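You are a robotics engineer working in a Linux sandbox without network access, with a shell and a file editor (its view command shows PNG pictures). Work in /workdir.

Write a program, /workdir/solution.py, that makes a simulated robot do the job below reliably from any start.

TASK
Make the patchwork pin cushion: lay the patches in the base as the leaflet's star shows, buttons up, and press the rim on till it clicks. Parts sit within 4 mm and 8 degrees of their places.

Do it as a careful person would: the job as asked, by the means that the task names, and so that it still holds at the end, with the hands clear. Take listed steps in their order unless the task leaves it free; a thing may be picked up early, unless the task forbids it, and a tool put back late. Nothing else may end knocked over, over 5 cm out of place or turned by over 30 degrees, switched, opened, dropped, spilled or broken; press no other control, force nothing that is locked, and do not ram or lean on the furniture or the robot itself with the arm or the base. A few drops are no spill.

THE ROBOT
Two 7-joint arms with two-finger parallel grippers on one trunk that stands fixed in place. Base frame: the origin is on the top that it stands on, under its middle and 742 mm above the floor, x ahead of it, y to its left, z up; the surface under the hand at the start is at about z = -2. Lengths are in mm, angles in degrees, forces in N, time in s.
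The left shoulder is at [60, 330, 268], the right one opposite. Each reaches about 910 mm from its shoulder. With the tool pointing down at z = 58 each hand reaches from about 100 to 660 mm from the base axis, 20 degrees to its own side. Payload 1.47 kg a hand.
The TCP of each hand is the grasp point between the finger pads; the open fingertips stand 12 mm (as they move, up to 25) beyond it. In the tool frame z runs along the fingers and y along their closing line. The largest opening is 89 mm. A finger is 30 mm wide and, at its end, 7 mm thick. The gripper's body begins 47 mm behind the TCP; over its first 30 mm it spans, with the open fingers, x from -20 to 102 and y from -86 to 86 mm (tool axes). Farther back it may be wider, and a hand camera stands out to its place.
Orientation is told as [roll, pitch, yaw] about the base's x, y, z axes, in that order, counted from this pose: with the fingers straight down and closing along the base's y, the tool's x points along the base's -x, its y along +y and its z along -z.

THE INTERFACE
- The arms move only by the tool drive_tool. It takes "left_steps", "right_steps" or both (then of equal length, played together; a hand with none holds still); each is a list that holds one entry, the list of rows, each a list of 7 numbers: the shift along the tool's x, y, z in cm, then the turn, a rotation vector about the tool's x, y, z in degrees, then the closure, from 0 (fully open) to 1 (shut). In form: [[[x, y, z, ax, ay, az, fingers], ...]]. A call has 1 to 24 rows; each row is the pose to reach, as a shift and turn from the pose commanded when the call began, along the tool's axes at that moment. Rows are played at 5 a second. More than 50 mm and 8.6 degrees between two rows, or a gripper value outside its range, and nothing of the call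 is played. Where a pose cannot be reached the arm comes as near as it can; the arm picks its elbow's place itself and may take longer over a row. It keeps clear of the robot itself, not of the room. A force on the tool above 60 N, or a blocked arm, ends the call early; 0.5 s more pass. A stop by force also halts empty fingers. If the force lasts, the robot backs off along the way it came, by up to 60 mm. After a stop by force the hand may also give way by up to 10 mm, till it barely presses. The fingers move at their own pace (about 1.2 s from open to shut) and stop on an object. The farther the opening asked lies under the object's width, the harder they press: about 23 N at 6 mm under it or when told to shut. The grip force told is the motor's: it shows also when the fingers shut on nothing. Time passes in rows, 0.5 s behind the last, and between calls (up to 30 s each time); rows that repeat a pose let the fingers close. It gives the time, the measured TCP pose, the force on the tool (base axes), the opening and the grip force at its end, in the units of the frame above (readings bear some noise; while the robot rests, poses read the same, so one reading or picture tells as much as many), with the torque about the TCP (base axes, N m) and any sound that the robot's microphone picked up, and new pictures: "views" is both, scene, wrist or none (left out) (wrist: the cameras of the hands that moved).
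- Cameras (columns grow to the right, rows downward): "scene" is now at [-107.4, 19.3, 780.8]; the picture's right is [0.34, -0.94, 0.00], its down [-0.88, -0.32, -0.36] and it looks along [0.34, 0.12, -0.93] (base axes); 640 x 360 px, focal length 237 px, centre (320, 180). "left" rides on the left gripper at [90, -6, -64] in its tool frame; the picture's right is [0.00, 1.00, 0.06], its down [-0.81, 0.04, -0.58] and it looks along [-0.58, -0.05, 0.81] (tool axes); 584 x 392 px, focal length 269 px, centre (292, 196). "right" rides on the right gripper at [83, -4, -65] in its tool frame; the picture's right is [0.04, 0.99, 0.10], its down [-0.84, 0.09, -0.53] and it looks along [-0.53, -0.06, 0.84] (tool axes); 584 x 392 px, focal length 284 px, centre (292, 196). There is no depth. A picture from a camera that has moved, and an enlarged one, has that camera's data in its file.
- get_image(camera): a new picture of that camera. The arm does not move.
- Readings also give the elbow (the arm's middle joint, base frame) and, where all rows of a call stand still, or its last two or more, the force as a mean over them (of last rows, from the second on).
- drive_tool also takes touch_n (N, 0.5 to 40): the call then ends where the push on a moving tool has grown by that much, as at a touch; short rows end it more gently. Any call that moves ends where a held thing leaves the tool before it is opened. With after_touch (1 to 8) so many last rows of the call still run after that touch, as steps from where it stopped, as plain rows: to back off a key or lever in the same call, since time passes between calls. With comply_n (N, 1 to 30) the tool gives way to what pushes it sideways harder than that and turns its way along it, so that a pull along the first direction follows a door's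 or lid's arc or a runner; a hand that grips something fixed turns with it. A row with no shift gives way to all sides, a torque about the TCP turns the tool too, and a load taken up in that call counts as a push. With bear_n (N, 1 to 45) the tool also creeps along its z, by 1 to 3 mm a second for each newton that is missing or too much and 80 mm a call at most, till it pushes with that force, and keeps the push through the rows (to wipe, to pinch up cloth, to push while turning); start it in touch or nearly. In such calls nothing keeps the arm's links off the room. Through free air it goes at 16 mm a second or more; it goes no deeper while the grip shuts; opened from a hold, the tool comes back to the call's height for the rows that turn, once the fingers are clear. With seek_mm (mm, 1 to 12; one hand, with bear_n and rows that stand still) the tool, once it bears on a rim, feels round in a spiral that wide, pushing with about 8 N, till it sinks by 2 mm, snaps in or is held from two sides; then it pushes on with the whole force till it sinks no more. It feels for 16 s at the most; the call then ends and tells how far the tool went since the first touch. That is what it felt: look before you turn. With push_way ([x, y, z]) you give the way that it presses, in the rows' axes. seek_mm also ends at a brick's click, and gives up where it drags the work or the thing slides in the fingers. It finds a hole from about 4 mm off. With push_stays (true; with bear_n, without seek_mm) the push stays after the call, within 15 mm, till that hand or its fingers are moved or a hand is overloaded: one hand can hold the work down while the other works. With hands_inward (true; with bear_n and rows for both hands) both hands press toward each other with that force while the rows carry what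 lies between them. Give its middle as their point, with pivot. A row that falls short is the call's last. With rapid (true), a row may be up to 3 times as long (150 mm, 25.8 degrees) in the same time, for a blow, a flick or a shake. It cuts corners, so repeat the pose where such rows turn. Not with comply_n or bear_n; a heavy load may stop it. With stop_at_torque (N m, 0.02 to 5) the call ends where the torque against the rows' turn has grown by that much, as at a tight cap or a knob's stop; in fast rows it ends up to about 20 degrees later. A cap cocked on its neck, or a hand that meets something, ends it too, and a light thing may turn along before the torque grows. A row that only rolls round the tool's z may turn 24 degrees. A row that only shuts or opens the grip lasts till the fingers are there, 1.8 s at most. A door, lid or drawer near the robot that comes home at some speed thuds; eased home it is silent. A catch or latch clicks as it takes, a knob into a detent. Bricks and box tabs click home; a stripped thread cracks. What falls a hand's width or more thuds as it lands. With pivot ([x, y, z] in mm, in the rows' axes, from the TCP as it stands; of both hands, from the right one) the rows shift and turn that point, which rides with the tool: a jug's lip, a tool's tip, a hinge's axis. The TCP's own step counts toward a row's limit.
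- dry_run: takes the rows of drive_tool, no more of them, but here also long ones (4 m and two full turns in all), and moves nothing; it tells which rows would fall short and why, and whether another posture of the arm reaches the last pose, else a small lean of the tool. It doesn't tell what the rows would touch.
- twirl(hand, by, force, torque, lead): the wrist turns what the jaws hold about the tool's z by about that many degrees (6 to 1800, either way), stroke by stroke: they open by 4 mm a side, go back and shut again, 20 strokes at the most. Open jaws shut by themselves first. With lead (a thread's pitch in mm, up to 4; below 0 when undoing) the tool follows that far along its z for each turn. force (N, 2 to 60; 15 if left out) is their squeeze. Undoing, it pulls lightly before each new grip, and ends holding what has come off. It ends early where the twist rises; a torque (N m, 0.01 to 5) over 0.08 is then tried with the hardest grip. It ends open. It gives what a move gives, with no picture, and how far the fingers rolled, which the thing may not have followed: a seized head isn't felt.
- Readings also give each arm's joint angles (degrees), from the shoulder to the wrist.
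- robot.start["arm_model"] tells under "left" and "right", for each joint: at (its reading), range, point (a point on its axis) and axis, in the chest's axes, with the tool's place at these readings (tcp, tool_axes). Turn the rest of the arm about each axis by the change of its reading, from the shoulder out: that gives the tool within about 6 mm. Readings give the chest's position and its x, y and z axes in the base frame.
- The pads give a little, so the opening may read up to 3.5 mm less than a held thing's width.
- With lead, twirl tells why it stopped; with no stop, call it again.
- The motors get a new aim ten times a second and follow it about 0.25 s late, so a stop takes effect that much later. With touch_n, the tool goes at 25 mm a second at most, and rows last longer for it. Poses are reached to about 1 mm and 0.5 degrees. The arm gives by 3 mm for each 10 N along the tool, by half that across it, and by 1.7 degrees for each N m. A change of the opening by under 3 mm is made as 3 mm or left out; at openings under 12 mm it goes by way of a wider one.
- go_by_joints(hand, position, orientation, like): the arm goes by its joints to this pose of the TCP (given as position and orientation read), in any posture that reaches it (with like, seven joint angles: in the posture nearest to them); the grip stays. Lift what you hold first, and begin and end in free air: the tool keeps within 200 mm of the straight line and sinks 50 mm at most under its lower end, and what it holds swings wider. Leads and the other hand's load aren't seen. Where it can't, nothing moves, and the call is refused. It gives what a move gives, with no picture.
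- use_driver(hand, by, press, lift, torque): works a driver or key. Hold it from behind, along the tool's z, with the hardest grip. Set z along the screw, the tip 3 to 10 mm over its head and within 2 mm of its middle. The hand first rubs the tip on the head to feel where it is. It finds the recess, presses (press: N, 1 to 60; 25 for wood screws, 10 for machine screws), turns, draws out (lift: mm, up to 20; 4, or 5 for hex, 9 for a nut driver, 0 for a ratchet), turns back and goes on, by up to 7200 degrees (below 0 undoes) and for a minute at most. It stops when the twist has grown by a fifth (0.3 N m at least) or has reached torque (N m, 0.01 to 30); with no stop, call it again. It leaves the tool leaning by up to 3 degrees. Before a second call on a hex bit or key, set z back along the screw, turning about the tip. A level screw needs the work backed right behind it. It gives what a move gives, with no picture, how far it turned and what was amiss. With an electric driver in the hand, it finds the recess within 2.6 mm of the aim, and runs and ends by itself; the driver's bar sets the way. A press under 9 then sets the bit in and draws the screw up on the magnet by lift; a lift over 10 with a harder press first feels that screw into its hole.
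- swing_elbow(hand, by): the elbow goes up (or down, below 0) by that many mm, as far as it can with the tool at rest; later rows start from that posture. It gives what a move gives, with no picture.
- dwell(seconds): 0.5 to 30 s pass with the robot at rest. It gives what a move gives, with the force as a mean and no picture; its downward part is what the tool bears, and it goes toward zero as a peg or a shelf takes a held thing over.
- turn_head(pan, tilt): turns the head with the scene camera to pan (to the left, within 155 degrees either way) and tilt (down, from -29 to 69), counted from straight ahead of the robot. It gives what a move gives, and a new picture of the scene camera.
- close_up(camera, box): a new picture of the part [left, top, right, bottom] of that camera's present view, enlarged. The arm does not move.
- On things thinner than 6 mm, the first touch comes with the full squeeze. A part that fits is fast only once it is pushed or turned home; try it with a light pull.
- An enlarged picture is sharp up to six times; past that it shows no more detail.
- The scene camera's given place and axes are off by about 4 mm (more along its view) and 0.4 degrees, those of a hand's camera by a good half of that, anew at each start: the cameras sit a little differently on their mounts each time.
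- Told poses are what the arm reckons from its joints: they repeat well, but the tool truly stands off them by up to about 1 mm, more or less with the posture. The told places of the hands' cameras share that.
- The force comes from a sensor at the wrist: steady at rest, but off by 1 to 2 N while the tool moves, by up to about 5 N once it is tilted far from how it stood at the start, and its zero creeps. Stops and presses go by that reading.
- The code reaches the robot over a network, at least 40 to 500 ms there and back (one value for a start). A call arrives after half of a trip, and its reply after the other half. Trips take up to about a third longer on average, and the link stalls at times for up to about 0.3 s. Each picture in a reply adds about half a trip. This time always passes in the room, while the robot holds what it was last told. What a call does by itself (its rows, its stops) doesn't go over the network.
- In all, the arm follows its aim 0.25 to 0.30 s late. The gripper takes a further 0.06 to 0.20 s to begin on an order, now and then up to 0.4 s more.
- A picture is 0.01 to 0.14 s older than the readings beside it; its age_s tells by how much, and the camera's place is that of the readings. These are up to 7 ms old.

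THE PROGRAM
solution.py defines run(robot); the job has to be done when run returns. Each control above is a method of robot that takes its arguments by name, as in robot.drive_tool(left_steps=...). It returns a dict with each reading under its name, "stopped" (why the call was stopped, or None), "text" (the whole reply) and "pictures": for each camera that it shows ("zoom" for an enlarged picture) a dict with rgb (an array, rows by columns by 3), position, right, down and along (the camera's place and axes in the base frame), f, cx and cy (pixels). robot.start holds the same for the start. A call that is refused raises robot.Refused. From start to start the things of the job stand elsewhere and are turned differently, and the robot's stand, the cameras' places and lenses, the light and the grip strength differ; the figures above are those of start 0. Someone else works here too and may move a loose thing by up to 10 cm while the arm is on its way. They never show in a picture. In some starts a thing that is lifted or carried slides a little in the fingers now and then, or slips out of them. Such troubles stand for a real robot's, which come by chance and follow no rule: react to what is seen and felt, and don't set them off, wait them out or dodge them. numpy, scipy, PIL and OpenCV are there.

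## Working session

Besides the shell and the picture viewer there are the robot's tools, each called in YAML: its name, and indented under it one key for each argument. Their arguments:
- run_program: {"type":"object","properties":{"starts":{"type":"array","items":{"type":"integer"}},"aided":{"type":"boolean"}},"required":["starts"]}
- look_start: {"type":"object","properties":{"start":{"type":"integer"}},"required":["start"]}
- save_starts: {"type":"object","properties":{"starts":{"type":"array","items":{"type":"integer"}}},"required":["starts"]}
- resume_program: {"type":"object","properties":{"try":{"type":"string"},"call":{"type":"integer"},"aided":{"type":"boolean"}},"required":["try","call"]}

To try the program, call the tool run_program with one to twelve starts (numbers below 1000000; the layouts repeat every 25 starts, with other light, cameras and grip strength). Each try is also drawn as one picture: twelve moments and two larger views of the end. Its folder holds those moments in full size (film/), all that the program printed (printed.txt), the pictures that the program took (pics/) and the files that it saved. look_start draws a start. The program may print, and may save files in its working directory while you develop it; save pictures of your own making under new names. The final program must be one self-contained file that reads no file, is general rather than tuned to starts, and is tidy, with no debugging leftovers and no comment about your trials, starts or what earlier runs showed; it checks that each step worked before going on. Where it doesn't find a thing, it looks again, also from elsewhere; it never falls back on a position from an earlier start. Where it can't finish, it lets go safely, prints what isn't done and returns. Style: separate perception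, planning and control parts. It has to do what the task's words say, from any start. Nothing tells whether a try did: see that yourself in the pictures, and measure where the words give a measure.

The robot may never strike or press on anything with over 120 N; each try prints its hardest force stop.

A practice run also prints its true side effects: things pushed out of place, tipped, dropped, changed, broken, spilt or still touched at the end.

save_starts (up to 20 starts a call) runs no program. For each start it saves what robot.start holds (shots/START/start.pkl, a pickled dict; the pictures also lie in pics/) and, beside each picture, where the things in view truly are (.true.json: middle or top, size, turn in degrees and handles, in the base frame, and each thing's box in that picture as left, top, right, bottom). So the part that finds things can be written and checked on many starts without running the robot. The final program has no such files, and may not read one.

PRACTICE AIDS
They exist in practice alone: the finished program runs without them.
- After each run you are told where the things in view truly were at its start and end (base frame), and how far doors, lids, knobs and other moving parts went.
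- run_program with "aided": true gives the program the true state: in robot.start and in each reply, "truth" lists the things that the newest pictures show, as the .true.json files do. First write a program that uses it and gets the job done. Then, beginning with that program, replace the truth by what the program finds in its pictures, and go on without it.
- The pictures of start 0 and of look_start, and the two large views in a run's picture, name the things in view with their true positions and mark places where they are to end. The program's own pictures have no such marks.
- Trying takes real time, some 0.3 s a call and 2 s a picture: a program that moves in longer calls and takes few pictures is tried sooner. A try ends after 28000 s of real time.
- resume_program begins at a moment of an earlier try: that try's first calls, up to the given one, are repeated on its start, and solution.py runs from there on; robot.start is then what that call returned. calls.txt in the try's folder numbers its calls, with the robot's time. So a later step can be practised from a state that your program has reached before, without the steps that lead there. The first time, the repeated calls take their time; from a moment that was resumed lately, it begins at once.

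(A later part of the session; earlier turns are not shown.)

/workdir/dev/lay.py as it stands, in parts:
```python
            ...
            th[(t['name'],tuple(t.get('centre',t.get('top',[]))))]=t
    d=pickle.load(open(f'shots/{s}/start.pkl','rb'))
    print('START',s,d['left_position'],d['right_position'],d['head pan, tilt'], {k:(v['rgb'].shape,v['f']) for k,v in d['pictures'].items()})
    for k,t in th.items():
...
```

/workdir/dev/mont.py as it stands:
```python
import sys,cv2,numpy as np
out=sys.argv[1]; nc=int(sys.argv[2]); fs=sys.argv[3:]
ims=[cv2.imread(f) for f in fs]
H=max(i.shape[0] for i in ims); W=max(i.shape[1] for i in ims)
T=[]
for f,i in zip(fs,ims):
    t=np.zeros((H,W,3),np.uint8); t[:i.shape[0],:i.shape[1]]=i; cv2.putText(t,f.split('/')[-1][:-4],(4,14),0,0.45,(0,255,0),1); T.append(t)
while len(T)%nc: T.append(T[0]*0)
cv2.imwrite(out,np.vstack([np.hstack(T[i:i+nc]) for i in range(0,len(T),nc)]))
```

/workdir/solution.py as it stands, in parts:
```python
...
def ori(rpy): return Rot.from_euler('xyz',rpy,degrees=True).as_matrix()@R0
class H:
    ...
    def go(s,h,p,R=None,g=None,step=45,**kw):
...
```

View /workdir/dev/m.png

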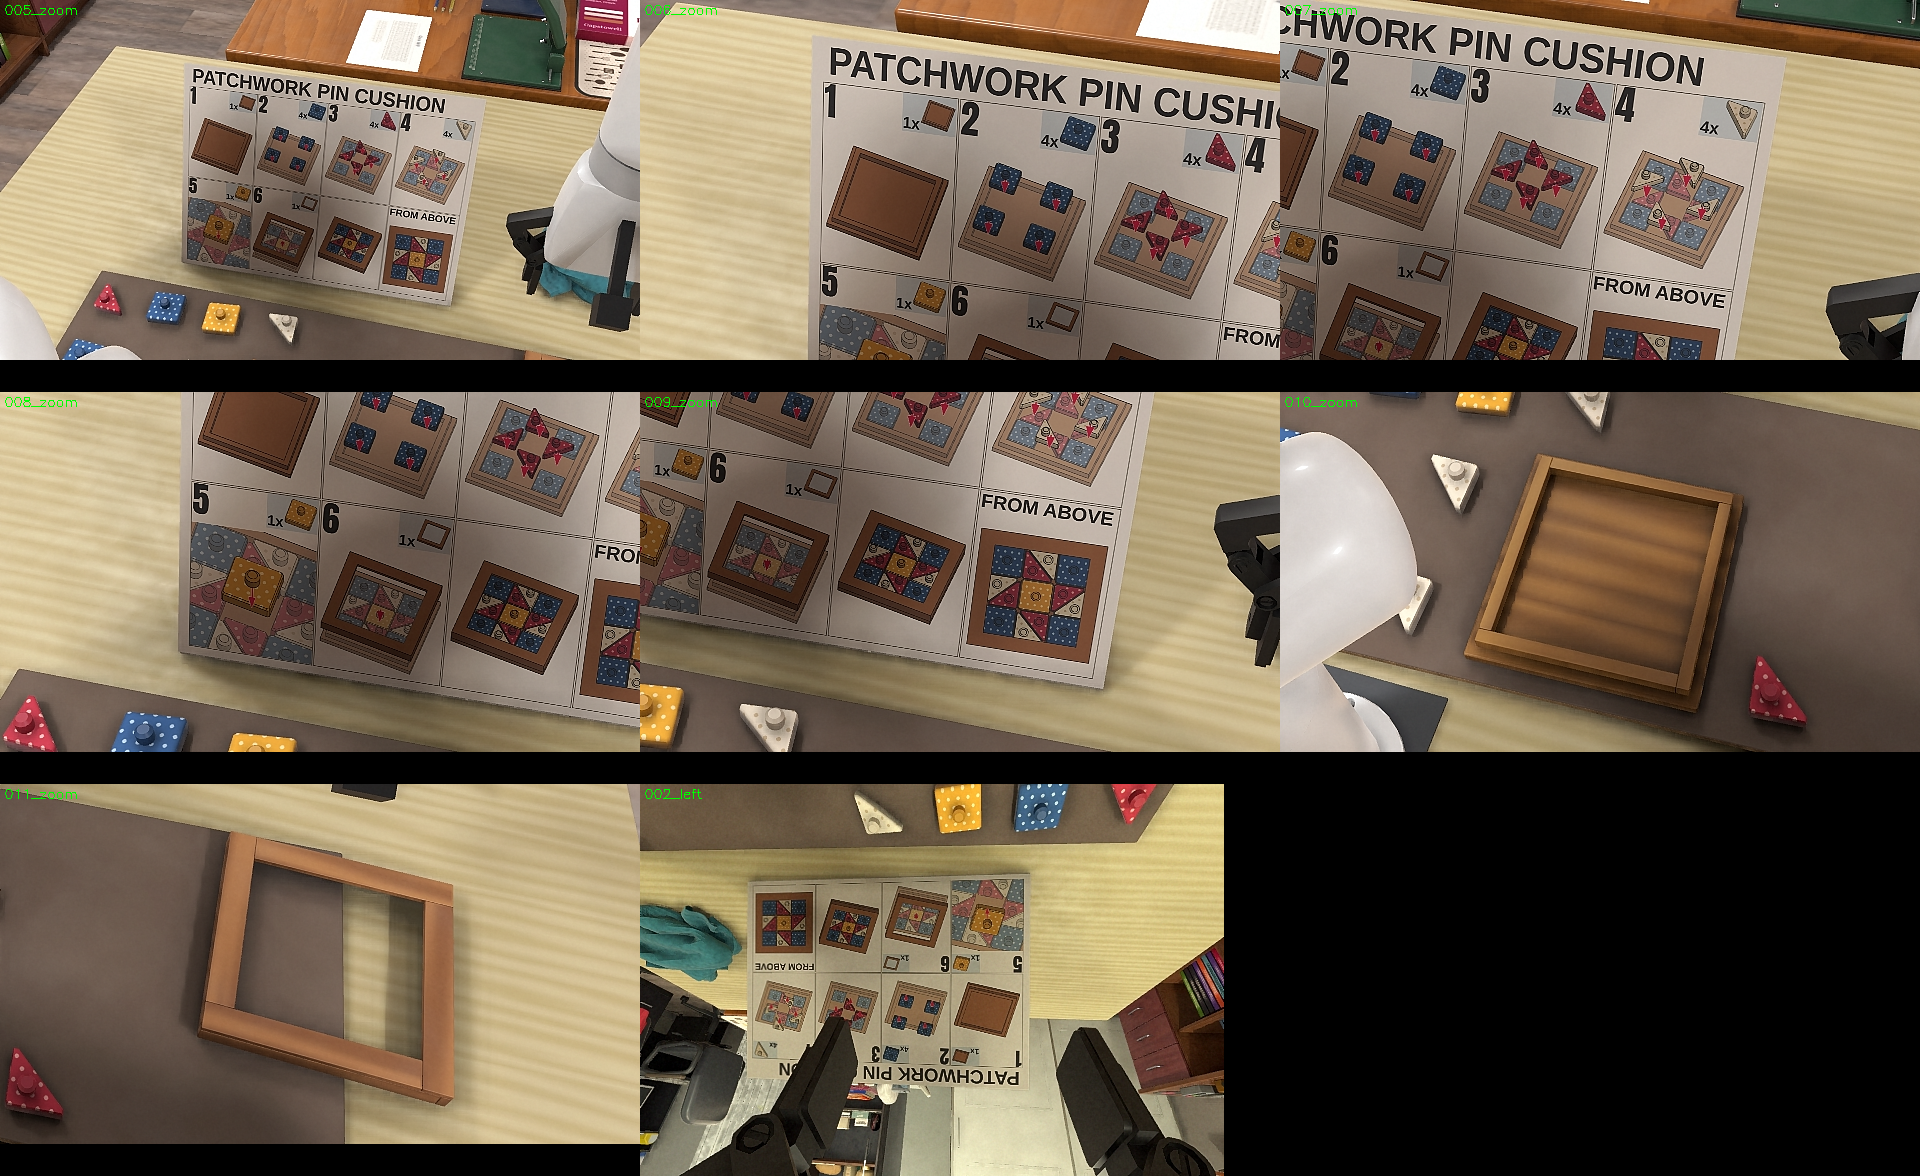

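```bash
cd /workdir; cat > dev/leaf.py <<'E'
import json,glob,pickle
import numpy as np, cv2
T=[]
def rect(pic,t):
    a=np.radians(t['yaw']); ex=np.array([np.cos(a),np.sin(a),0]); ey=np.array([-np.sin(a),np.cos(a),0]); c=np.array(t['centre'])
    bot=c-ey*96.5-[0,0,130]; up=ey*np.sin(np.radians(28))+np.array([0,0,np.cos(np.radians(28))])
    u,v=np.meshgrid(np.linspace(80,230,250),np.linspace(140,-10,250))
    P=bot+u[...,None]*ex+v[...,None]*up
    d=P-pic['position']; z=d@pic['along']
    X=pic['cx']+pic['f']*(d@pic['right'])/z; Y=pic['cy']+pic['f']*(d@pic['down'])/z
    n=np.cross(ex,up)
    ok=((X>0)&(Y>0)&(X<pic['rgb'].shape[1])&(Y<pic['rgb'].shape[0])&(z>0)).mean()*(n@(pic['position']-bot)>50)
    return cv2.remap(pic['rgb'],X.astype('f4'),Y.astype('f4'),cv2.INTER_CUBIC),ok/z.mean()*(ok>.8)
for s in range(25):
    d=pickle.load(open(f'shots/{s}/start.pkl','rb'))
    t=[t for t in json.load(open(f'shots/{s}/pics/000_scene.true.json'))['things'] if 'leaflet' in t['name']]
    if not t: continue
    im,q=max((rect(p,t[0]) for p in d['pictures'].values()),key=lambda x:x[1])
    if q>0: im=im.copy(); cv2.putText(im,str(s),(4,16),0,.6,(0,255,0),2); T.append(im)
    if s==0:
        p=json.load(open('runs/003_start0/pics/009_zoom.json')); p={k:np.array(v) for k,v in p.items()}; p['rgb']=cv2.imread('runs/003_start0/pics/009_zoom.png')[:,:,::-1]
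        T.append(rect(p,t[0])[0])
while len(T)%6: T.append(T[0]*0)
cv2.imwrite('dev/m.png',np.vstack([np.hstack(T[i:i+6]) for i in range(0,len(T),6)])[:,:,::-1])
im=cv2.imread('runs/003_start0/pics/009_zoom.png')[120:290,310:480]
cv2.imwrite('dev/m2.png',np.clip(cv2.resize(im,None,fx=4,fy=4,interpolation=cv2.INTER_CUBIC)*1.6,0,255))
E
python3 dev/leaf.py
```

```text
[ WARN:0@0.338] global loadsave.cpp:1063 imwrite_ Unsupported depth image for selected encoder is fallbacked to CV_8U.
```

View /workdir/dev/m.png

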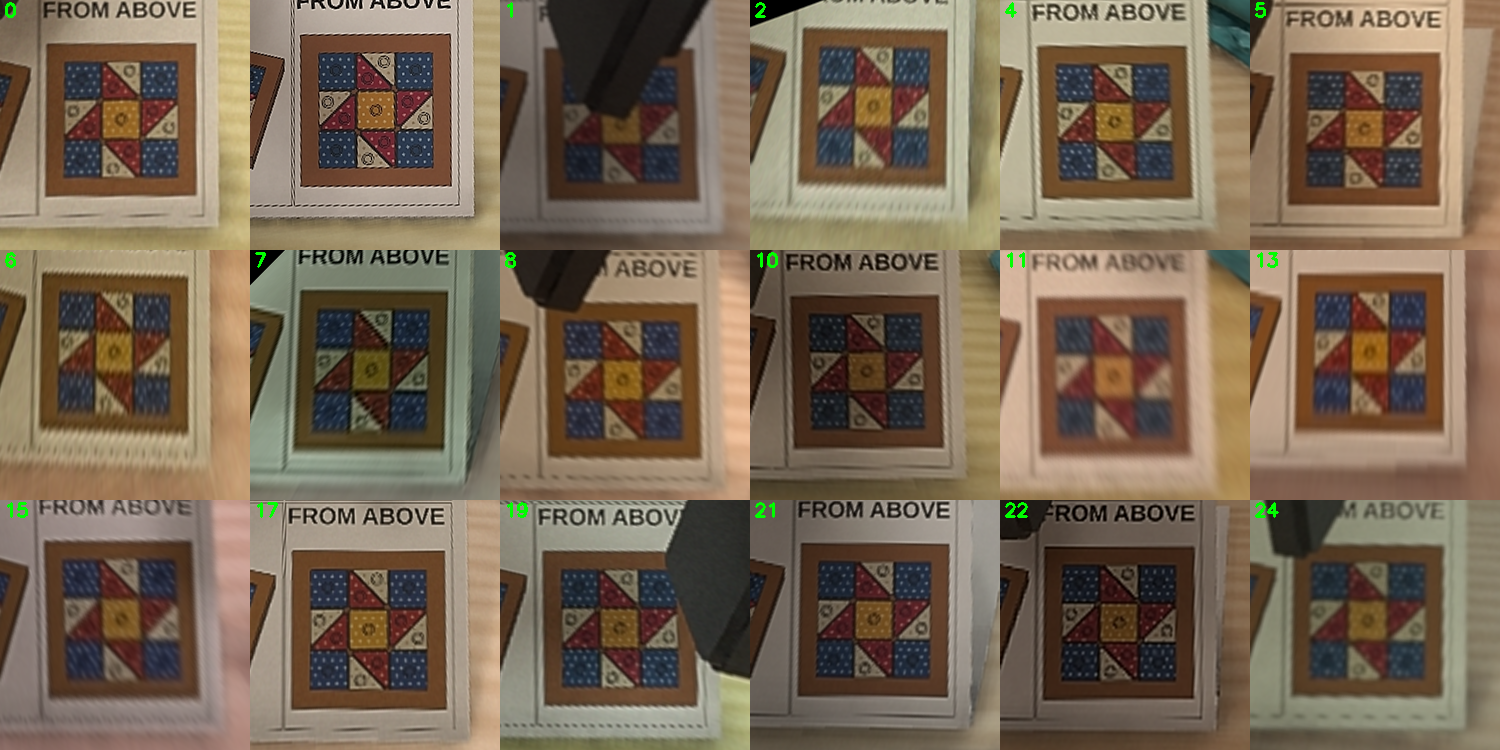

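View /workdir/dev/m2.png

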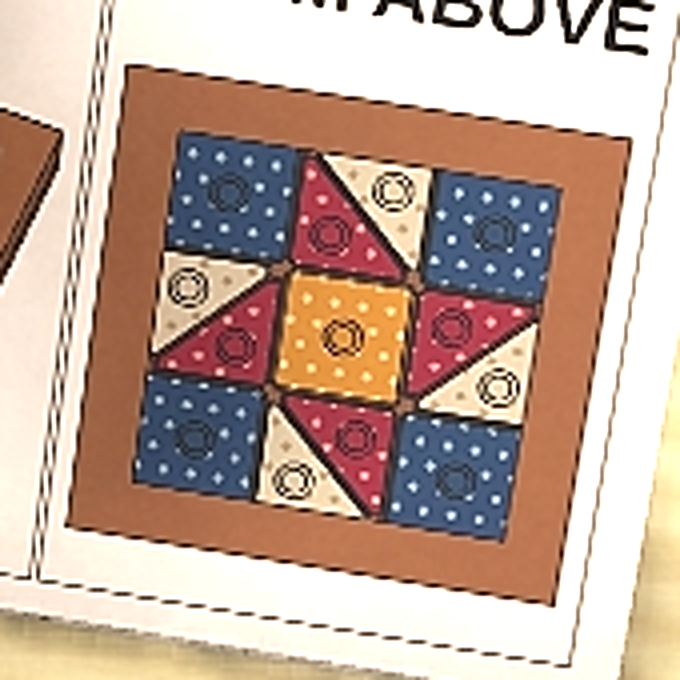

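```bash
cd /workdir; sed -n '1,/^def run/p' solution.py | head -n -1 > dev/head.py; cp dev/head.py solution.py; cat >> solution.py <<'E'
def px(pic,P):
    d=np.array(P)-pic['position']; z=d@pic['along']
    return pic['cx']+pic['f']*(d@pic['right'])/z, pic['cy']+pic['f']*(d@pic['down'])/z, z
def zoom(robot,cam,pic,P,mm):
    u,v,z=px(pic,P); w=mm*pic['f']/z
    box=[max(0,int(u-w*1.45)),max(0,int(v-w)),min(584,int(u+w*1.45)),min(392,int(v+w))]
    try: r=robot.close_up(camera=cam,box=box); print(box,r['text'])
    except robot.Refused as e: print(box,e)
def run(robot):
    h=H(robot)
    r=h.go('right',[380,-179,130],views='wrist')
    r=h.go('left',[400,290,90],views='wrist'); pic=r['pictures']['left']
    zoom(robot,'left',pic,[403,333,19],40); zoom(robot,'left',pic,[413,243,19],40)
    r=h.go('left',[350,290,100],ori([0,34,0]),views='wrist'); pic=r['pictures']['left']
    zoom(robot,'left',pic,[403,333,19],40); zoom(robot,'left',pic,[307,327,19],40)
    r=h.go('left',[330,174,160],ori([0,34,0]),views='wrist'); pic=r['pictures']['left']
    zoom(robot,'left',pic,[263,174,17],110)
    for dx in(-1,1):
        for dy in(-1,1): zoom(robot,'left',pic,[263+75*dx,174+75*dy,17],40)
    r=h.go('left',[330,400,200],ori([0,0,0]))
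    r=h.go('right',[380,-100,150],ori([0,0,60]))
    r=h.go('right',[390,150,60],ori([0,-35,70]),views='wrist'); pic=r['pictures']['right']; print(r['text'])
    zoom(robot,'right',pic,[403,333,19],40); zoom(robot,'right',pic,[413,243,19],30)
    zoom(robot,'right',pic,[345,260,19],30)
    r=h.go('right',[330,10,70],ori([0,-35,70]),views='wrist'); pic=r['pictures']['right']; print(r['text'])
    zoom(robot,'right',pic,[350,90,19],30)
    r=h.go('right',[330,10,100],ori([0,0,70]),g=.8,views='wrist')
    r=h.go('right',[330,10,100],ori([0,0,70]),g=.8,views='both');print(r['text'])
    r=robot.close_up(camera='scene',box=[300,80,460,170])
E
```

```text
(no output)
```

run_program:
  starts: [0]
  aided: true

```text
start 0: the program ran to its end; ended at 23 s after 24 calls; force stops 0; side effects: none; picture: runs/004_start0/film.png
truly, at the start (base frame, mm): square patch middle [403.0, 333.0, 19.0], turned -82.0 degrees; square patch middle [401.0, 418.0, 19.0], turned -83.0 degrees; square patch middle [86.0, -82.0, 11.0], turned -93.0 degrees; square patch middle [293.0, 495.0, 19.0], turned -91.0 degrees; three-cornered patch middle [201.0, 28.0, 15.0], turned -86.0 degrees; three-cornered patch middle [392.0, 505.0, 15.0], turned -91.0 degrees; three-cornered patch middle [291.0, 420.0, 15.0], turned -83.0 degrees; three-cornered patch middle [-9.0, -188.0, 7.0], turned 148.0 degrees; three-cornered patch middle [307.0, 327.0, 15.0], turned 90.0 degrees; three-cornered patch middle [413.0, 243.0, 15.0], turned 96.0 degrees; cushion rim middle [360.0, -179.0, 16.0], turned -92.0 degrees; pin cushion leaflet middle [602.0, 233.0, 131.0], turned -87.0 degrees; brown project board middle [308.0, 175.0, 2.0], turned -88.0 degrees; weighted cushion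 base middle [263.0, 174.0, 17.0], turned -88.0 degrees; teal t-shirt middle [664.0, -195.0, 26.0], its own corners (two of the hem, then the upper outer ends) [[600.0, -179.0, 0.0], [632.0, -265.0, 0.0], [663.0, -291.0, -1.0], [617.0, -114.0, -1.0]], the middle of its top edge [764.0, -213.0, 0.0], 20% lying open
truly, at the end (base frame, mm): square patch middle [403.0, 333.0, 19.0], turned -82.0 degrees; square patch middle [401.0, 418.0, 19.0], turned -83.0 degrees; square patch middle [86.0, -82.0, 11.0], turned -93.0 degrees; three-cornered patch middle [192.0, 417.0, 15.0], turned -84.0 degrees; three-cornered patch middle [201.0, 28.0, 15.0], turned -86.0 degrees; three-cornered patch middle [291.0, 420.0, 15.0], turned -83.0 degrees; three-cornered patch middle [201.0, 323.0, 15.0], turned 88.0 degrees; three-cornered patch middle [-9.0, -188.0, 7.0], turned 148.0 degrees; three-cornered patch middle [307.0, 327.0, 15.0], turned 90.0 degrees; three-cornered patch middle [413.0, 243.0, 15.0], turned 96.0 degrees; cushion rim middle [360.0, -179.0, 16.0], turned -92.0 degrees; brown project board middle [308.0, 175.0, 2.0], turned -88.0 degrees; weighted cushion base middle [263.0, 174.0, 17.0], turned -88.0 degrees; pin cushion leaflet middle [602.0, 233.0, 131.0], turned -87.0 degrees; teal t-shirt middle [664.0, -195.0, 26.0], its own corners (two of the hem, then the upper outer ends) [[600.0, -179.0, 0.0], [632.0, -265.0, 0.0], [663.0, -291.0, -1.0], [617.0, -114.0, -1.0]], the middle of its top edge [764.0, -213.0, 0.0], 20% lying open
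les: [-65.6, -52.7, 43.2, 152.1, 34.0, 74.6, 133.9]
left_elbow: [6.0, 124.0, 476.0]
right_position: [389.4, 150.4, 60.5]
right_orientation: [0.1, -34.7, 70.0]
right_wrist_force: [0.3, 0.2, -1.2]
right_wrist_torque: [0.04, -0.02, 0.01]
right_opening: 88.7
right_grip_force: 0.1
right_joint angles: [168.9, -54.7, -117.1, 119.6, -98.4, 22.8, -132.0]
right_elbow: [316.9, -333.1, 418.0]
right joints allow a turn about the tool's z of: [320.0, -40.0]
chest position: [-0.0, 0.0, 268.0]
chest axes: [[1.0, 0.0001, 0.0], [-0.0001, 1.0, 0.0], [0.0, 0.0, 1.0]]
head pan, tilt: [20.1, 69.0]
[299, 228, 419, 311] 4.72 times; it has an f, cx and cy of its own
[263, 204, 385, 288] 4.67 times; it has an f, cx and cy of its own
[364, 209, 494, 298] 4.40 times; it has an f, cx and cy of its own
time: 19.6
left_position: [329.5, 400.2, 199.8]
left_orientation: [0.2, 0.2, 0.0]
left_wrist_force: [0.3, -0.2, -0.1]
left_wrist_torque: [0.03, 0.04, 0.0]
left_opening: 88.7
left_grip_force: 0.0
left_joint angles: [-65.6, -52.7, 43.2, 152.2, 34.0, 74.6, 133.8]
left_elbow: [6.0, 124.0, 476.0]
right_position: [329.2, 10.2, 69.5]
right_orientation: [0.0, -35.0, 70.0]
right_wrist_force: [0.3, 0.5, -0.9]
right_wrist_torque: [-0.01, 0.0, 0.01]
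right_opening: 88.7
right_grip_force: 0.2
right_joint angles: [139.0, -40.4, -107.0, 145.8, -113.5, 12.7, -119.9]
right_elbow: [245.1, -424.0, 480.9]
right joints allow a turn about the tool's z of: [330.0, -130.0]
chest position: [-0.0, 0.0, 268.0]
chest axes: [[1.0, -0.0001, 0.0], [0.0001, 1.0, 0.0], [0.0, 0.0, 1.0]]
head pan, tilt: [20.1, 69.0]
[260, 184, 388, 272] 4.45 times; it has an f, cx and cy of its own
time: 23.0
left_position: [329.4, 400.5, 199.8]
left_orientation: [0.2, 0.2, 0.0]
left_wrist_force: [0.1, -0.1, 0.1]
left_mean force: [0.16, -0.13, 0.07]
left_wrist_torque: [0.01, 0.01, 0.0]
left_opening: 88.7
left_grip_force: 0.1
left_joint angles: [-65.6, -52.6, 43.2, 152.2, 34.0, 74.6, 133.8]
left_elbow: [6.0, 124.0, 476.0]
right_position: [329.9, 10.4, 100.2]
right_orientation: [0.0, 0.2, 70.1]
right_wrist_force: [0.1, -0.2, -0.1]
right_mean force: [-0.02, -0.11, -0.04]
right_wrist_torque: [0.02, 0.01, 0.0]
right_opening: 17.2
right_grip_force: 0.0
right_joint angles: [151.4, -36.3, -95.9, 131.2, -46.0, 55.0, -165.1]
right_elbow: [241.0, -369.1, 501.2]
right joints allow a turn about the tool's z of: [360.0, -20.0]
chest position: [-0.0, 0.0, 268.0]
chest axes: [[1.0, 0.0, 0.0], [0.0, 1.0, 0.0], [0.0, 0.0, 1.0]]
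head pan, tilt: [20.1, 69.0]
```

```bash
cd /workdir; ls runs/004_start0/pics/*.png | xargs -n1 basename | tr '\n' ' '; cd runs/004_start0/pics;  python3 ../../../dev/mont.py ../../../dev/m.png 3 001_right.png 002_left.png 003_zoom.png 004_zoom.png 006_zoom.png 007_zoom.png 009_zoom.png 010_zoom.png 013_zoom.png;  python3 ../../../dev/mont.py ../../../dev/m2.png 3 016_right.png 01[789]_zoom.png 021_zoom.png 023_right.png 023_scene.png 024_zoom.png
```

```text
000_left.png 000_right.png 000_scene.png 001_right.png 002_left.png 003_zoom.png 004_zoom.png 005_left.png 007_zoom.png 008_zoom.png 009_left.png 010_zoom.png 011_zoom.png 012_zoom.png 013_zoom.png 014_zoom.png 018_right.png 019_zoom.png 020_zoom.png 022_zoom.png 023_right.png 024_zoom.png 025_right.png 026_right.png 026_scene.png 027_zoom.png [ WARN:0@0.026] global loadsave.cpp:275 findDecoder imread_('006_zoom.png'): can't open/read file: check file path/integrity
[ WARN:0@0.031] global loadsave.cpp:275 findDecoder imread_('009_zoom.png'): can't open/read file: check file path/integrity
Traceback (most recent call last):
  File "/workdir/runs/004_start0/pics/../../../dev/mont.py", line 4, in <module>
    H=max(i.shape[0] for i in ims); W=max(i.shape[1] for i in ims)
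  File "/workdir/runs/004_start0/pics/../../../dev/mont.py", line 4, in <genexpr>
    H=max(i.shape[0] for i in ims); W=max(i.shape[1] for i in ims)
          ^^^^^^^
AttributeError: 'NoneType' object has no attribute 'shape'
[ WARN:0@0.004] global loadsave.cpp:275 findDecoder imread_('016_right.png'): can't open/read file: check file path/integrity
[ WARN:0@0.010] global loadsave.cpp:275 findDecoder imread_('021_zoom.png'): can't open/read file: check file path/integrity
[ WARN:0@0.015] global loadsave.cpp:275 findDecoder imread_('023_scene.png'): can't open/read file: check file path/integrity
Traceback (most recent call last):
  File "/workdir/runs/004_start0/pics/../../../dev/mont.py", line 4, in <module>
    H=max(i.shape[0] for i in ims); W=max(i.shape[1] for i in ims)
  File "/workdir/runs/004_start0/pics/../../../dev/mont.py", line 4, in <genexpr>
    H=max(i.shape[0] for i in ims); W=max(i.shape[1] for i in ims)
          ^^^^^^^
AttributeError: 'NoneType' object has no attribute 'shape'
```

View /workdir/dev/m.png

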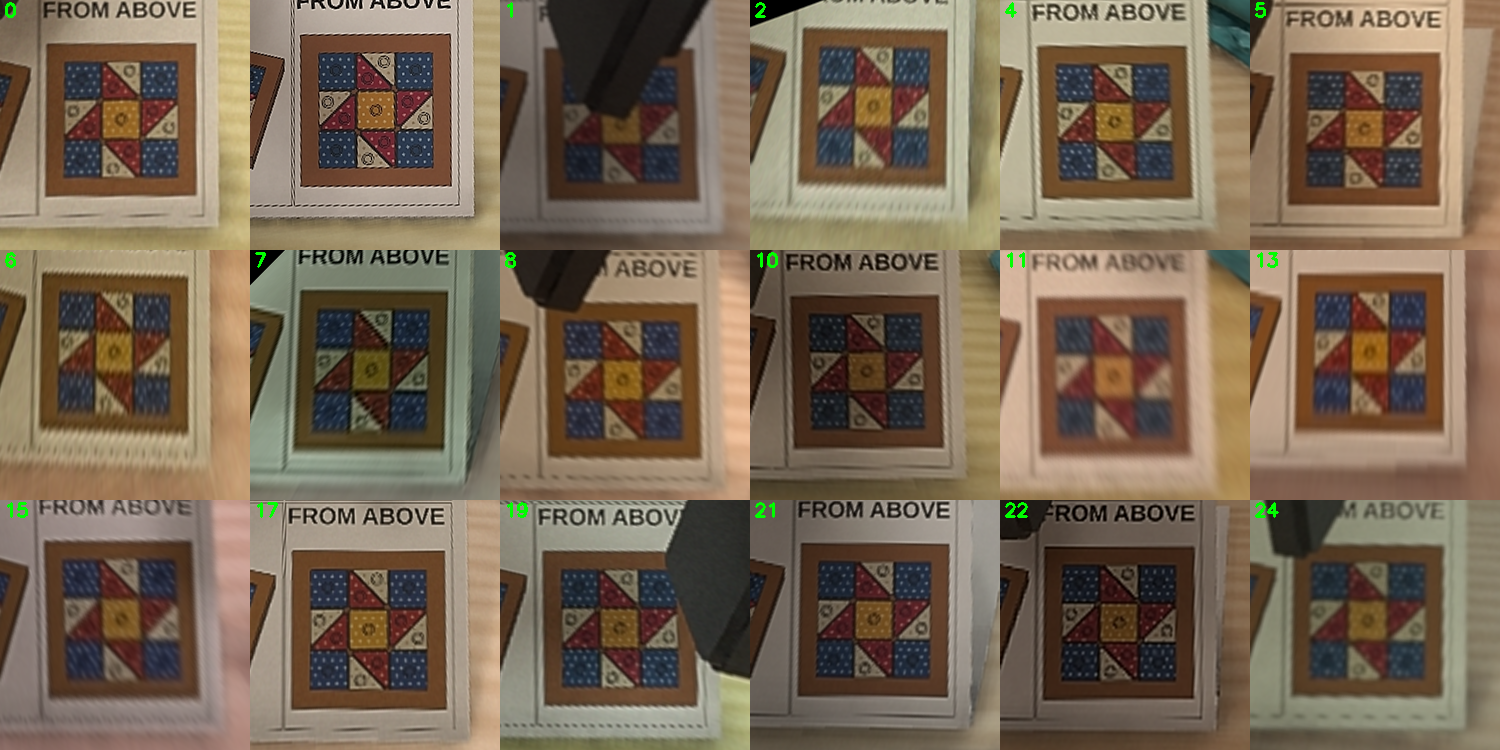

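View /workdir/dev/m2.png

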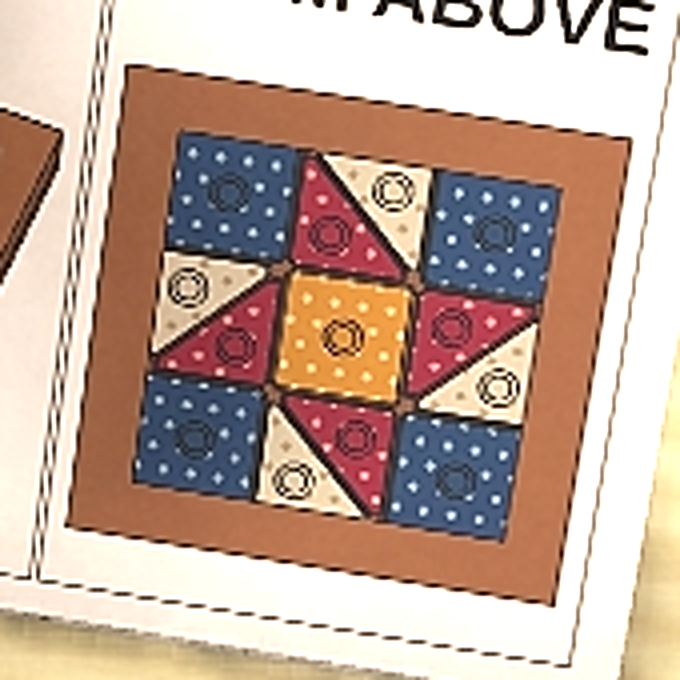

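```bash
cd /workdir/runs/004_start0/pics;  python3 ../../../dev/mont.py ../../../dev/m.png 3 001_right.png 002_left.png 003_zoom.png 004_zoom.png 007_zoom.png 008_zoom.png 010_zoom.png 011_zoom.png 019_zoom.png 020_zoom.png 024_zoom.png 026_right.png && echo ok
```

```text
ok
```

View /workdir/dev/m.png

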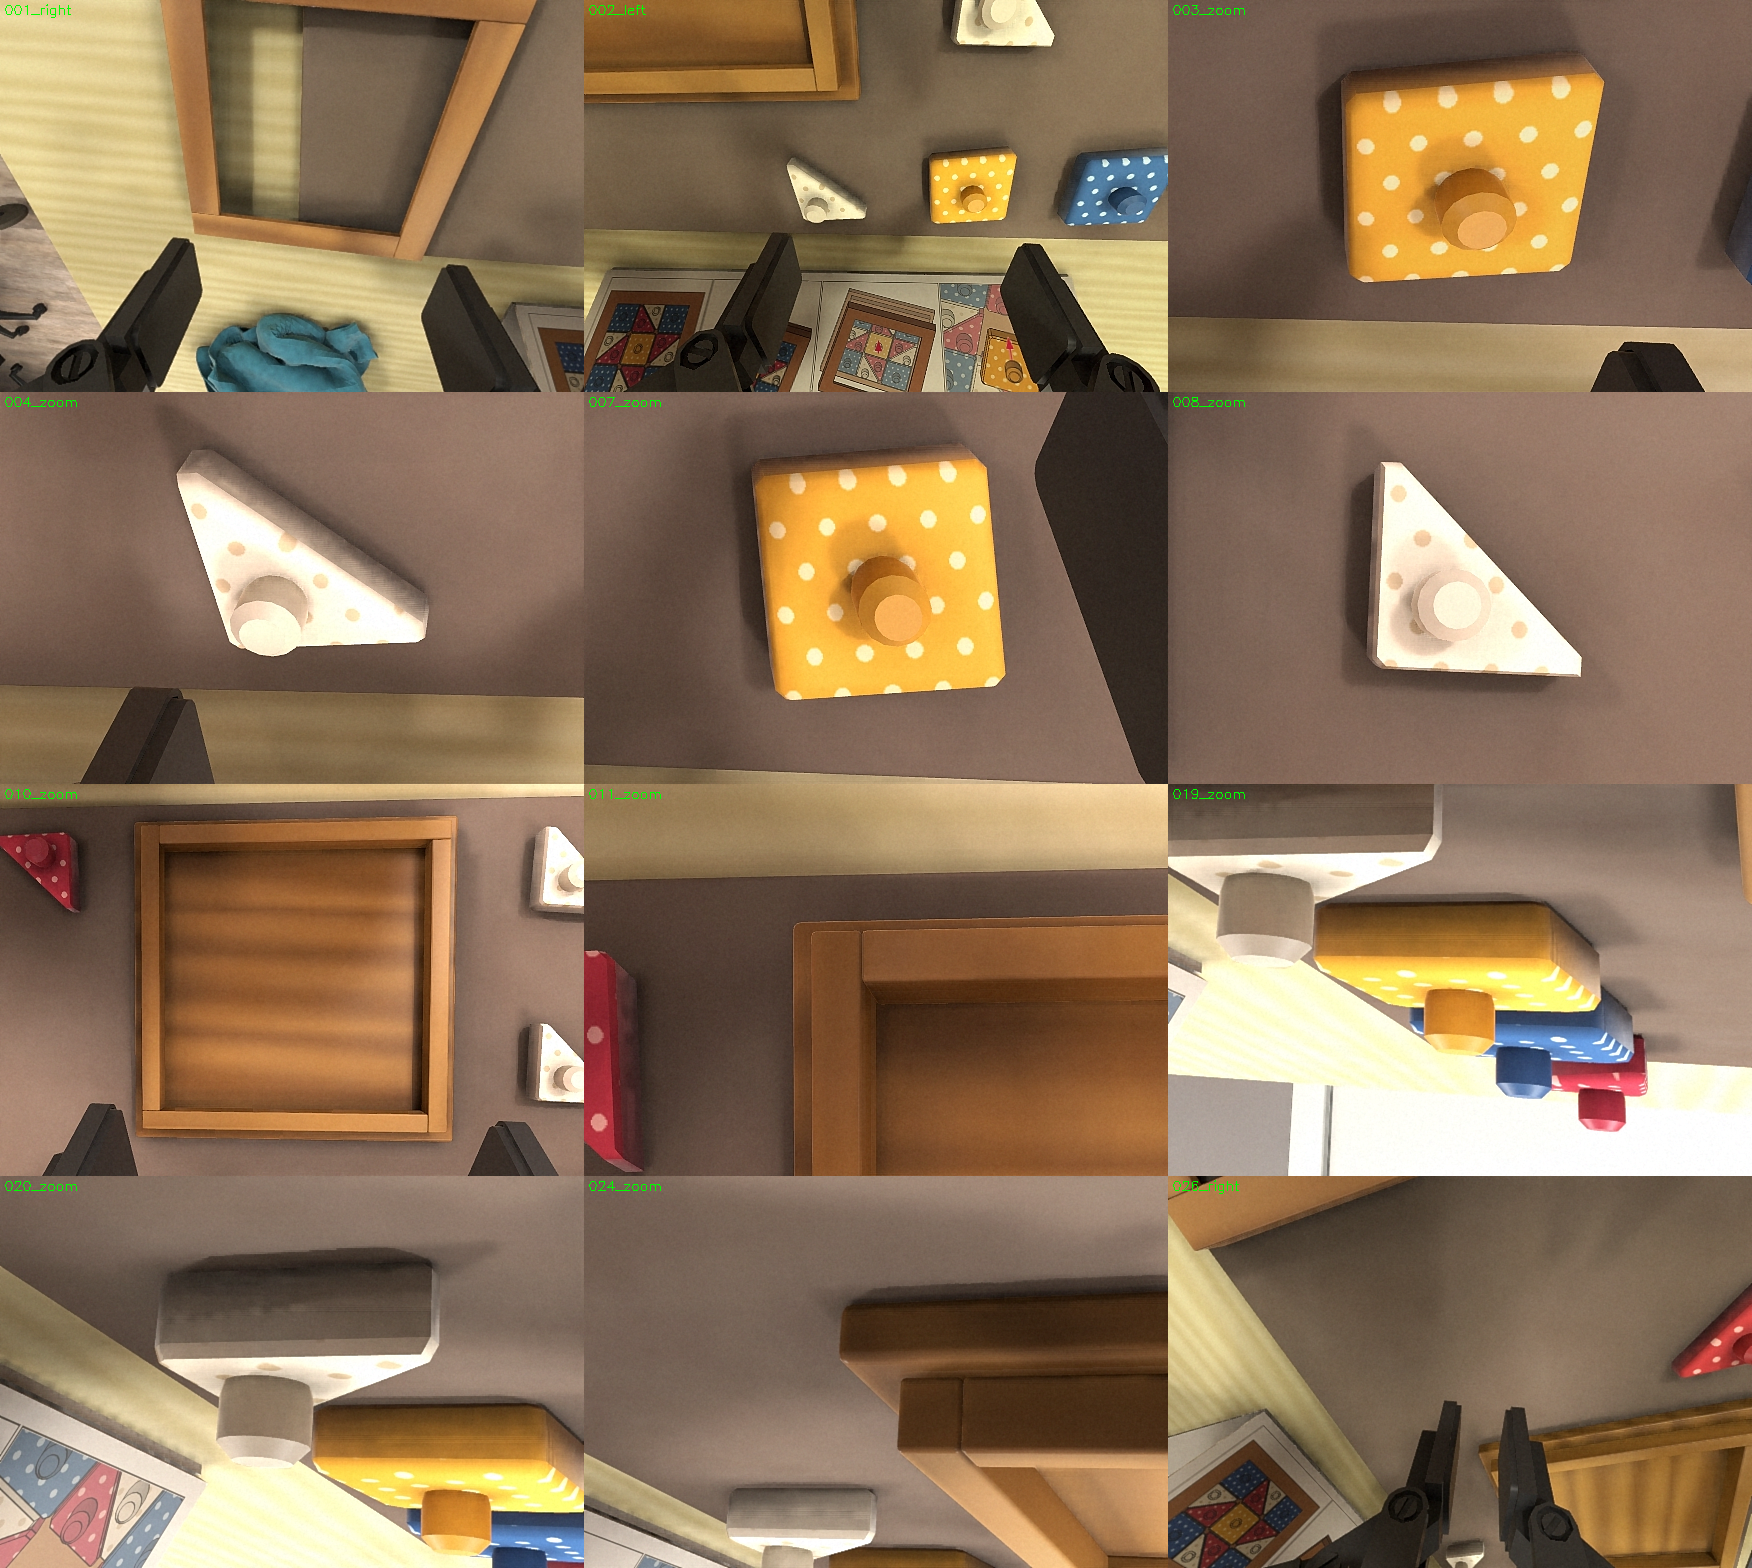

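```bash
cd /workdir; cat > dev/u.py <<'E'
import json,cv2,numpy as np
def load(f):
    p=json.load(open(f+'.json')); p={k:(np.array(v) if isinstance(v,list) else v) for k,v in p.items()}; p['rgb']=cv2.imread(f+'.png')[:,:,::-1].copy(); return p
def proj(p,P):
    d=np.asarray(P,float)-p['position']; z=d@p['along']
    return np.stack([p['cx']+p['f']*(d@p['right'])/z, p['cy']+p['f']*(d@p['down'])/z],-1)
def back(p,uv,z):
    uv=np.asarray(uv,float)
    r=p['along']+((uv[...,0]-p['cx'])/p['f'])[...,None]*p['right']+((uv[...,1]-p['cy'])/p['f'])[...,None]*p['down']
    return p['position']+r*((z-p['position'][2])/r[...,2])[...,None]
def rect(p,c,yaw,half,s):
    a=np.radians(yaw); n=int(2*half*s)
    u,v=np.meshgrid((np.arange(n)+.5)/s-half,half-(np.arange(n)+.5)/s)
    P=np.array(c)+u[...,None]*[np.cos(a),np.sin(a),0]+v[...,None]*[-np.sin(a),np.cos(a),0]
    q=proj(p,P).astype('f4')-.5
    return cv2.remap(p['rgb'],q[...,0],q[...,1],cv2.INTER_CUBIC)
def grid(im,half,s,step):
    im=im.copy(); o=im.copy()
    for k in range(-int(half//step),int(half//step)+1):
        x=int((half+k*step)*s); cv2.line(o,(x,0),(x,9999),(0,255,255),1); cv2.line(o,(0,x),(9999,x),(0,255,255),1)
    return cv2.addWeighted(im,.7,o,.3,0)
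def save(f,im): cv2.imwrite(f,np.clip(im,0,255).astype('u1')[:,:,::-1])
E
cat > dev/meas.py <<'E'
from u import *
from scipy.signal import find_peaks
D='../runs/004_start0/pics/'
p=load(D+'010_zoom'); print(p['position'])
for z in (16,28):
  im=rect(p,[263,174,z],-88,100,10).astype(float)
  for name,prof in (('x',im[900:1100].mean(0)),('y',im[:,900:1100].mean(1))):
    g=np.linalg.norm(np.gradient(prof,axis=0),axis=1); sg=np.gradient(prof.sum(1))
    k,_=find_peaks(g,prominence=.5)
    print(z,name,[(round((i+.5)/10-100,1),round(float(sg[i]),1)) for i in k.tolist() if abs(i-1000)>650])
p=load(D+'008_zoom'); print(p['position'])
a=grid(rect(p,[307,327,20],90,32,12),32,12,5)
p=load(D+'007_zoom'); 
b=grid(rect(p,[403,333,20],-82,32,12),32,12,5)
save('m.png',np.hstack([a,b]))
p=load(D+'001_right')
im=rect(p,[360,-179,26],-92,100,10).astype(float)
for name,prof in (('x',im[800:1000].mean(0)),('y',im[:,900:1100].mean(1))):
    g=np.linalg.norm(np.gradient(prof,axis=0),axis=1); sg=np.gradient(prof.sum(1))
    k,_=find_peaks(g,prominence=1.5)
    print('rim',name,[(round((i+.5)/10-100,1),round(float(sg[i]),1)) for i in k.tolist() if abs(i-1000)>600])
E
cd dev; python3 meas.py
```

```text
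[290.7 168.8 264.6]
16 x [(-93.3, -1.0), (-90.5, -12.4), (-89.8, 27.9), (-89.2, -19.0), (-88.7, 25.4), (-88.0, -5.3), (-87.2, -7.2), (-86.2, 21.5), (-85.3, -6.4), (-82.8, -1.1), (-81.3, -1.4), (-79.3, -1.8), (-78.0, 3.0), (-76.7, -52.1), (-76.0, 5.5), (-73.5, 2.6), (-72.5, -12.7), (-71.8, 4.7), (-70.0, 5.2), (-68.8, 4.1), (-67.5, 20.4), (-66.5, 5.9), (-65.5, 2.0), (66.2, -1.3), (69.2, -2.0), (71.4, -1.2), (72.2, -2.6), (73.2, 4.1), (74.2, -3.1), (76.2, 16.5), (77.1, -4.1), (81.9, -1.4), (85.7, 10.6), (86.3, -30.4), (87.1, 4.1), (89.8, 21.9), (90.4, -24.6), (91.1, 10.7), (91.9, 2.4), (92.8, -1.7), (93.6, 2.4)]
16 y [(-93.8, -1.6), (-92.0, -2.3), (-91.2, 1.8), (-90.5, -5.5), (-89.7, 13.2), (-88.2, -4.7), (-85.5, -9.9), (-84.7, 35.6), (-83.8, -9.5), (-75.2, 14.6), (-74.5, -45.9), (-73.5, 5.9), (-72.8, -5.1), (-72.0, 3.7), (-70.0, 2.2), (-66.8, 1.2), (68.9, -1.3), (70.3, -3.1), (71.1, 3.1), (71.8, -4.6), (72.7, -2.4), (73.3, 8.1), (73.9, -4.1), (74.4, 2.2), (75.8, 2.0), (77.2, -4.3), (77.9, 17.1), (86.7, 1.2), (87.6, 8.4), (88.2, -23.7), (89.7, 8.0), (90.4, -20.7), (91.1, 10.0), (92.2, 1.2), (96.8, 1.2), (98.1, 2.4), (98.9, -12.6), (99.7, 51.7)]
28 x [(-96.5, -1.0), (-88.8, -1.1), (-85.8, -12.3), (-85.2, 25.4), (-84.7, -17.6), (-84.2, 26.7), (-83.5, -5.6), (-82.7, -7.3), (-81.8, 22.9), (-81.0, -6.4), (-78.5, -1.1), (-77.0, -1.4), (-75.2, -1.8), (-73.8, 2.4), (-72.7, -56.4), (-72.0, 7.6), (-69.5, 3.2), (-68.8, -13.2), (-68.0, 4.3), (-66.2, 5.8), (-65.2, 4.2), (66.2, -2.2), (68.2, -1.3), (69.1, -2.6), (70.1, 4.1), (70.8, -3.1), (72.8, 17.3), (73.7, -4.6), (78.3, -1.3), (81.8, 10.8), (82.4, -31.5), (83.2, 4.3), (85.8, 23.2), (86.3, -27.0), (86.9, 11.8), (87.8, 2.3), (88.6, -1.8), (89.3, 2.5)]
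28 y [(-90.5, -1.7), (-89.0, -2.4), (-88.2, 1.9), (-87.3, -6.0), (-86.7, 13.8), (-85.2, -5.0), (-84.2, -1.7), (-82.8, -10.4), (-81.8, 37.2), (-81.0, -9.5), (-73.0, 14.9), (-72.2, -48.6), (-71.2, 6.1), (-70.7, -5.2), (-70.0, 3.9), (-68.0, 2.4), (65.7, -3.3), (66.3, 3.3), (66.9, -4.8), (67.8, -2.5), (68.4, 8.6), (69.1, -4.1), (69.6, 2.3), (70.8, 2.1), (72.2, -4.2), (72.8, 18.5), (81.2, 1.2), (82.1, 8.7), (82.8, -24.4), (83.6, 8.4), (84.8, -21.2), (85.3, 9.8), (86.3, 1.3), (90.8, 1.3), (92.1, 2.5), (92.8, -13.4), (93.6, 52.9), (94.2, -16.3), (94.8, 2.2), (95.8, 3.0), (97.1, 2.8)]
[310.6 285.5 204.4]
rim x [(-89.5, 27.9), (-68.0, -11.8), (-66.8, 6.7), (-66.0, -18.0), (69.8, 18.9), (91.6, 7.6)]
rim y [(-92.7, -12.6), (-71.0, -16.5), (-69.2, 5.2), (-67.8, -14.0), (66.2, 26.4), (70.2, -23.9)]
```

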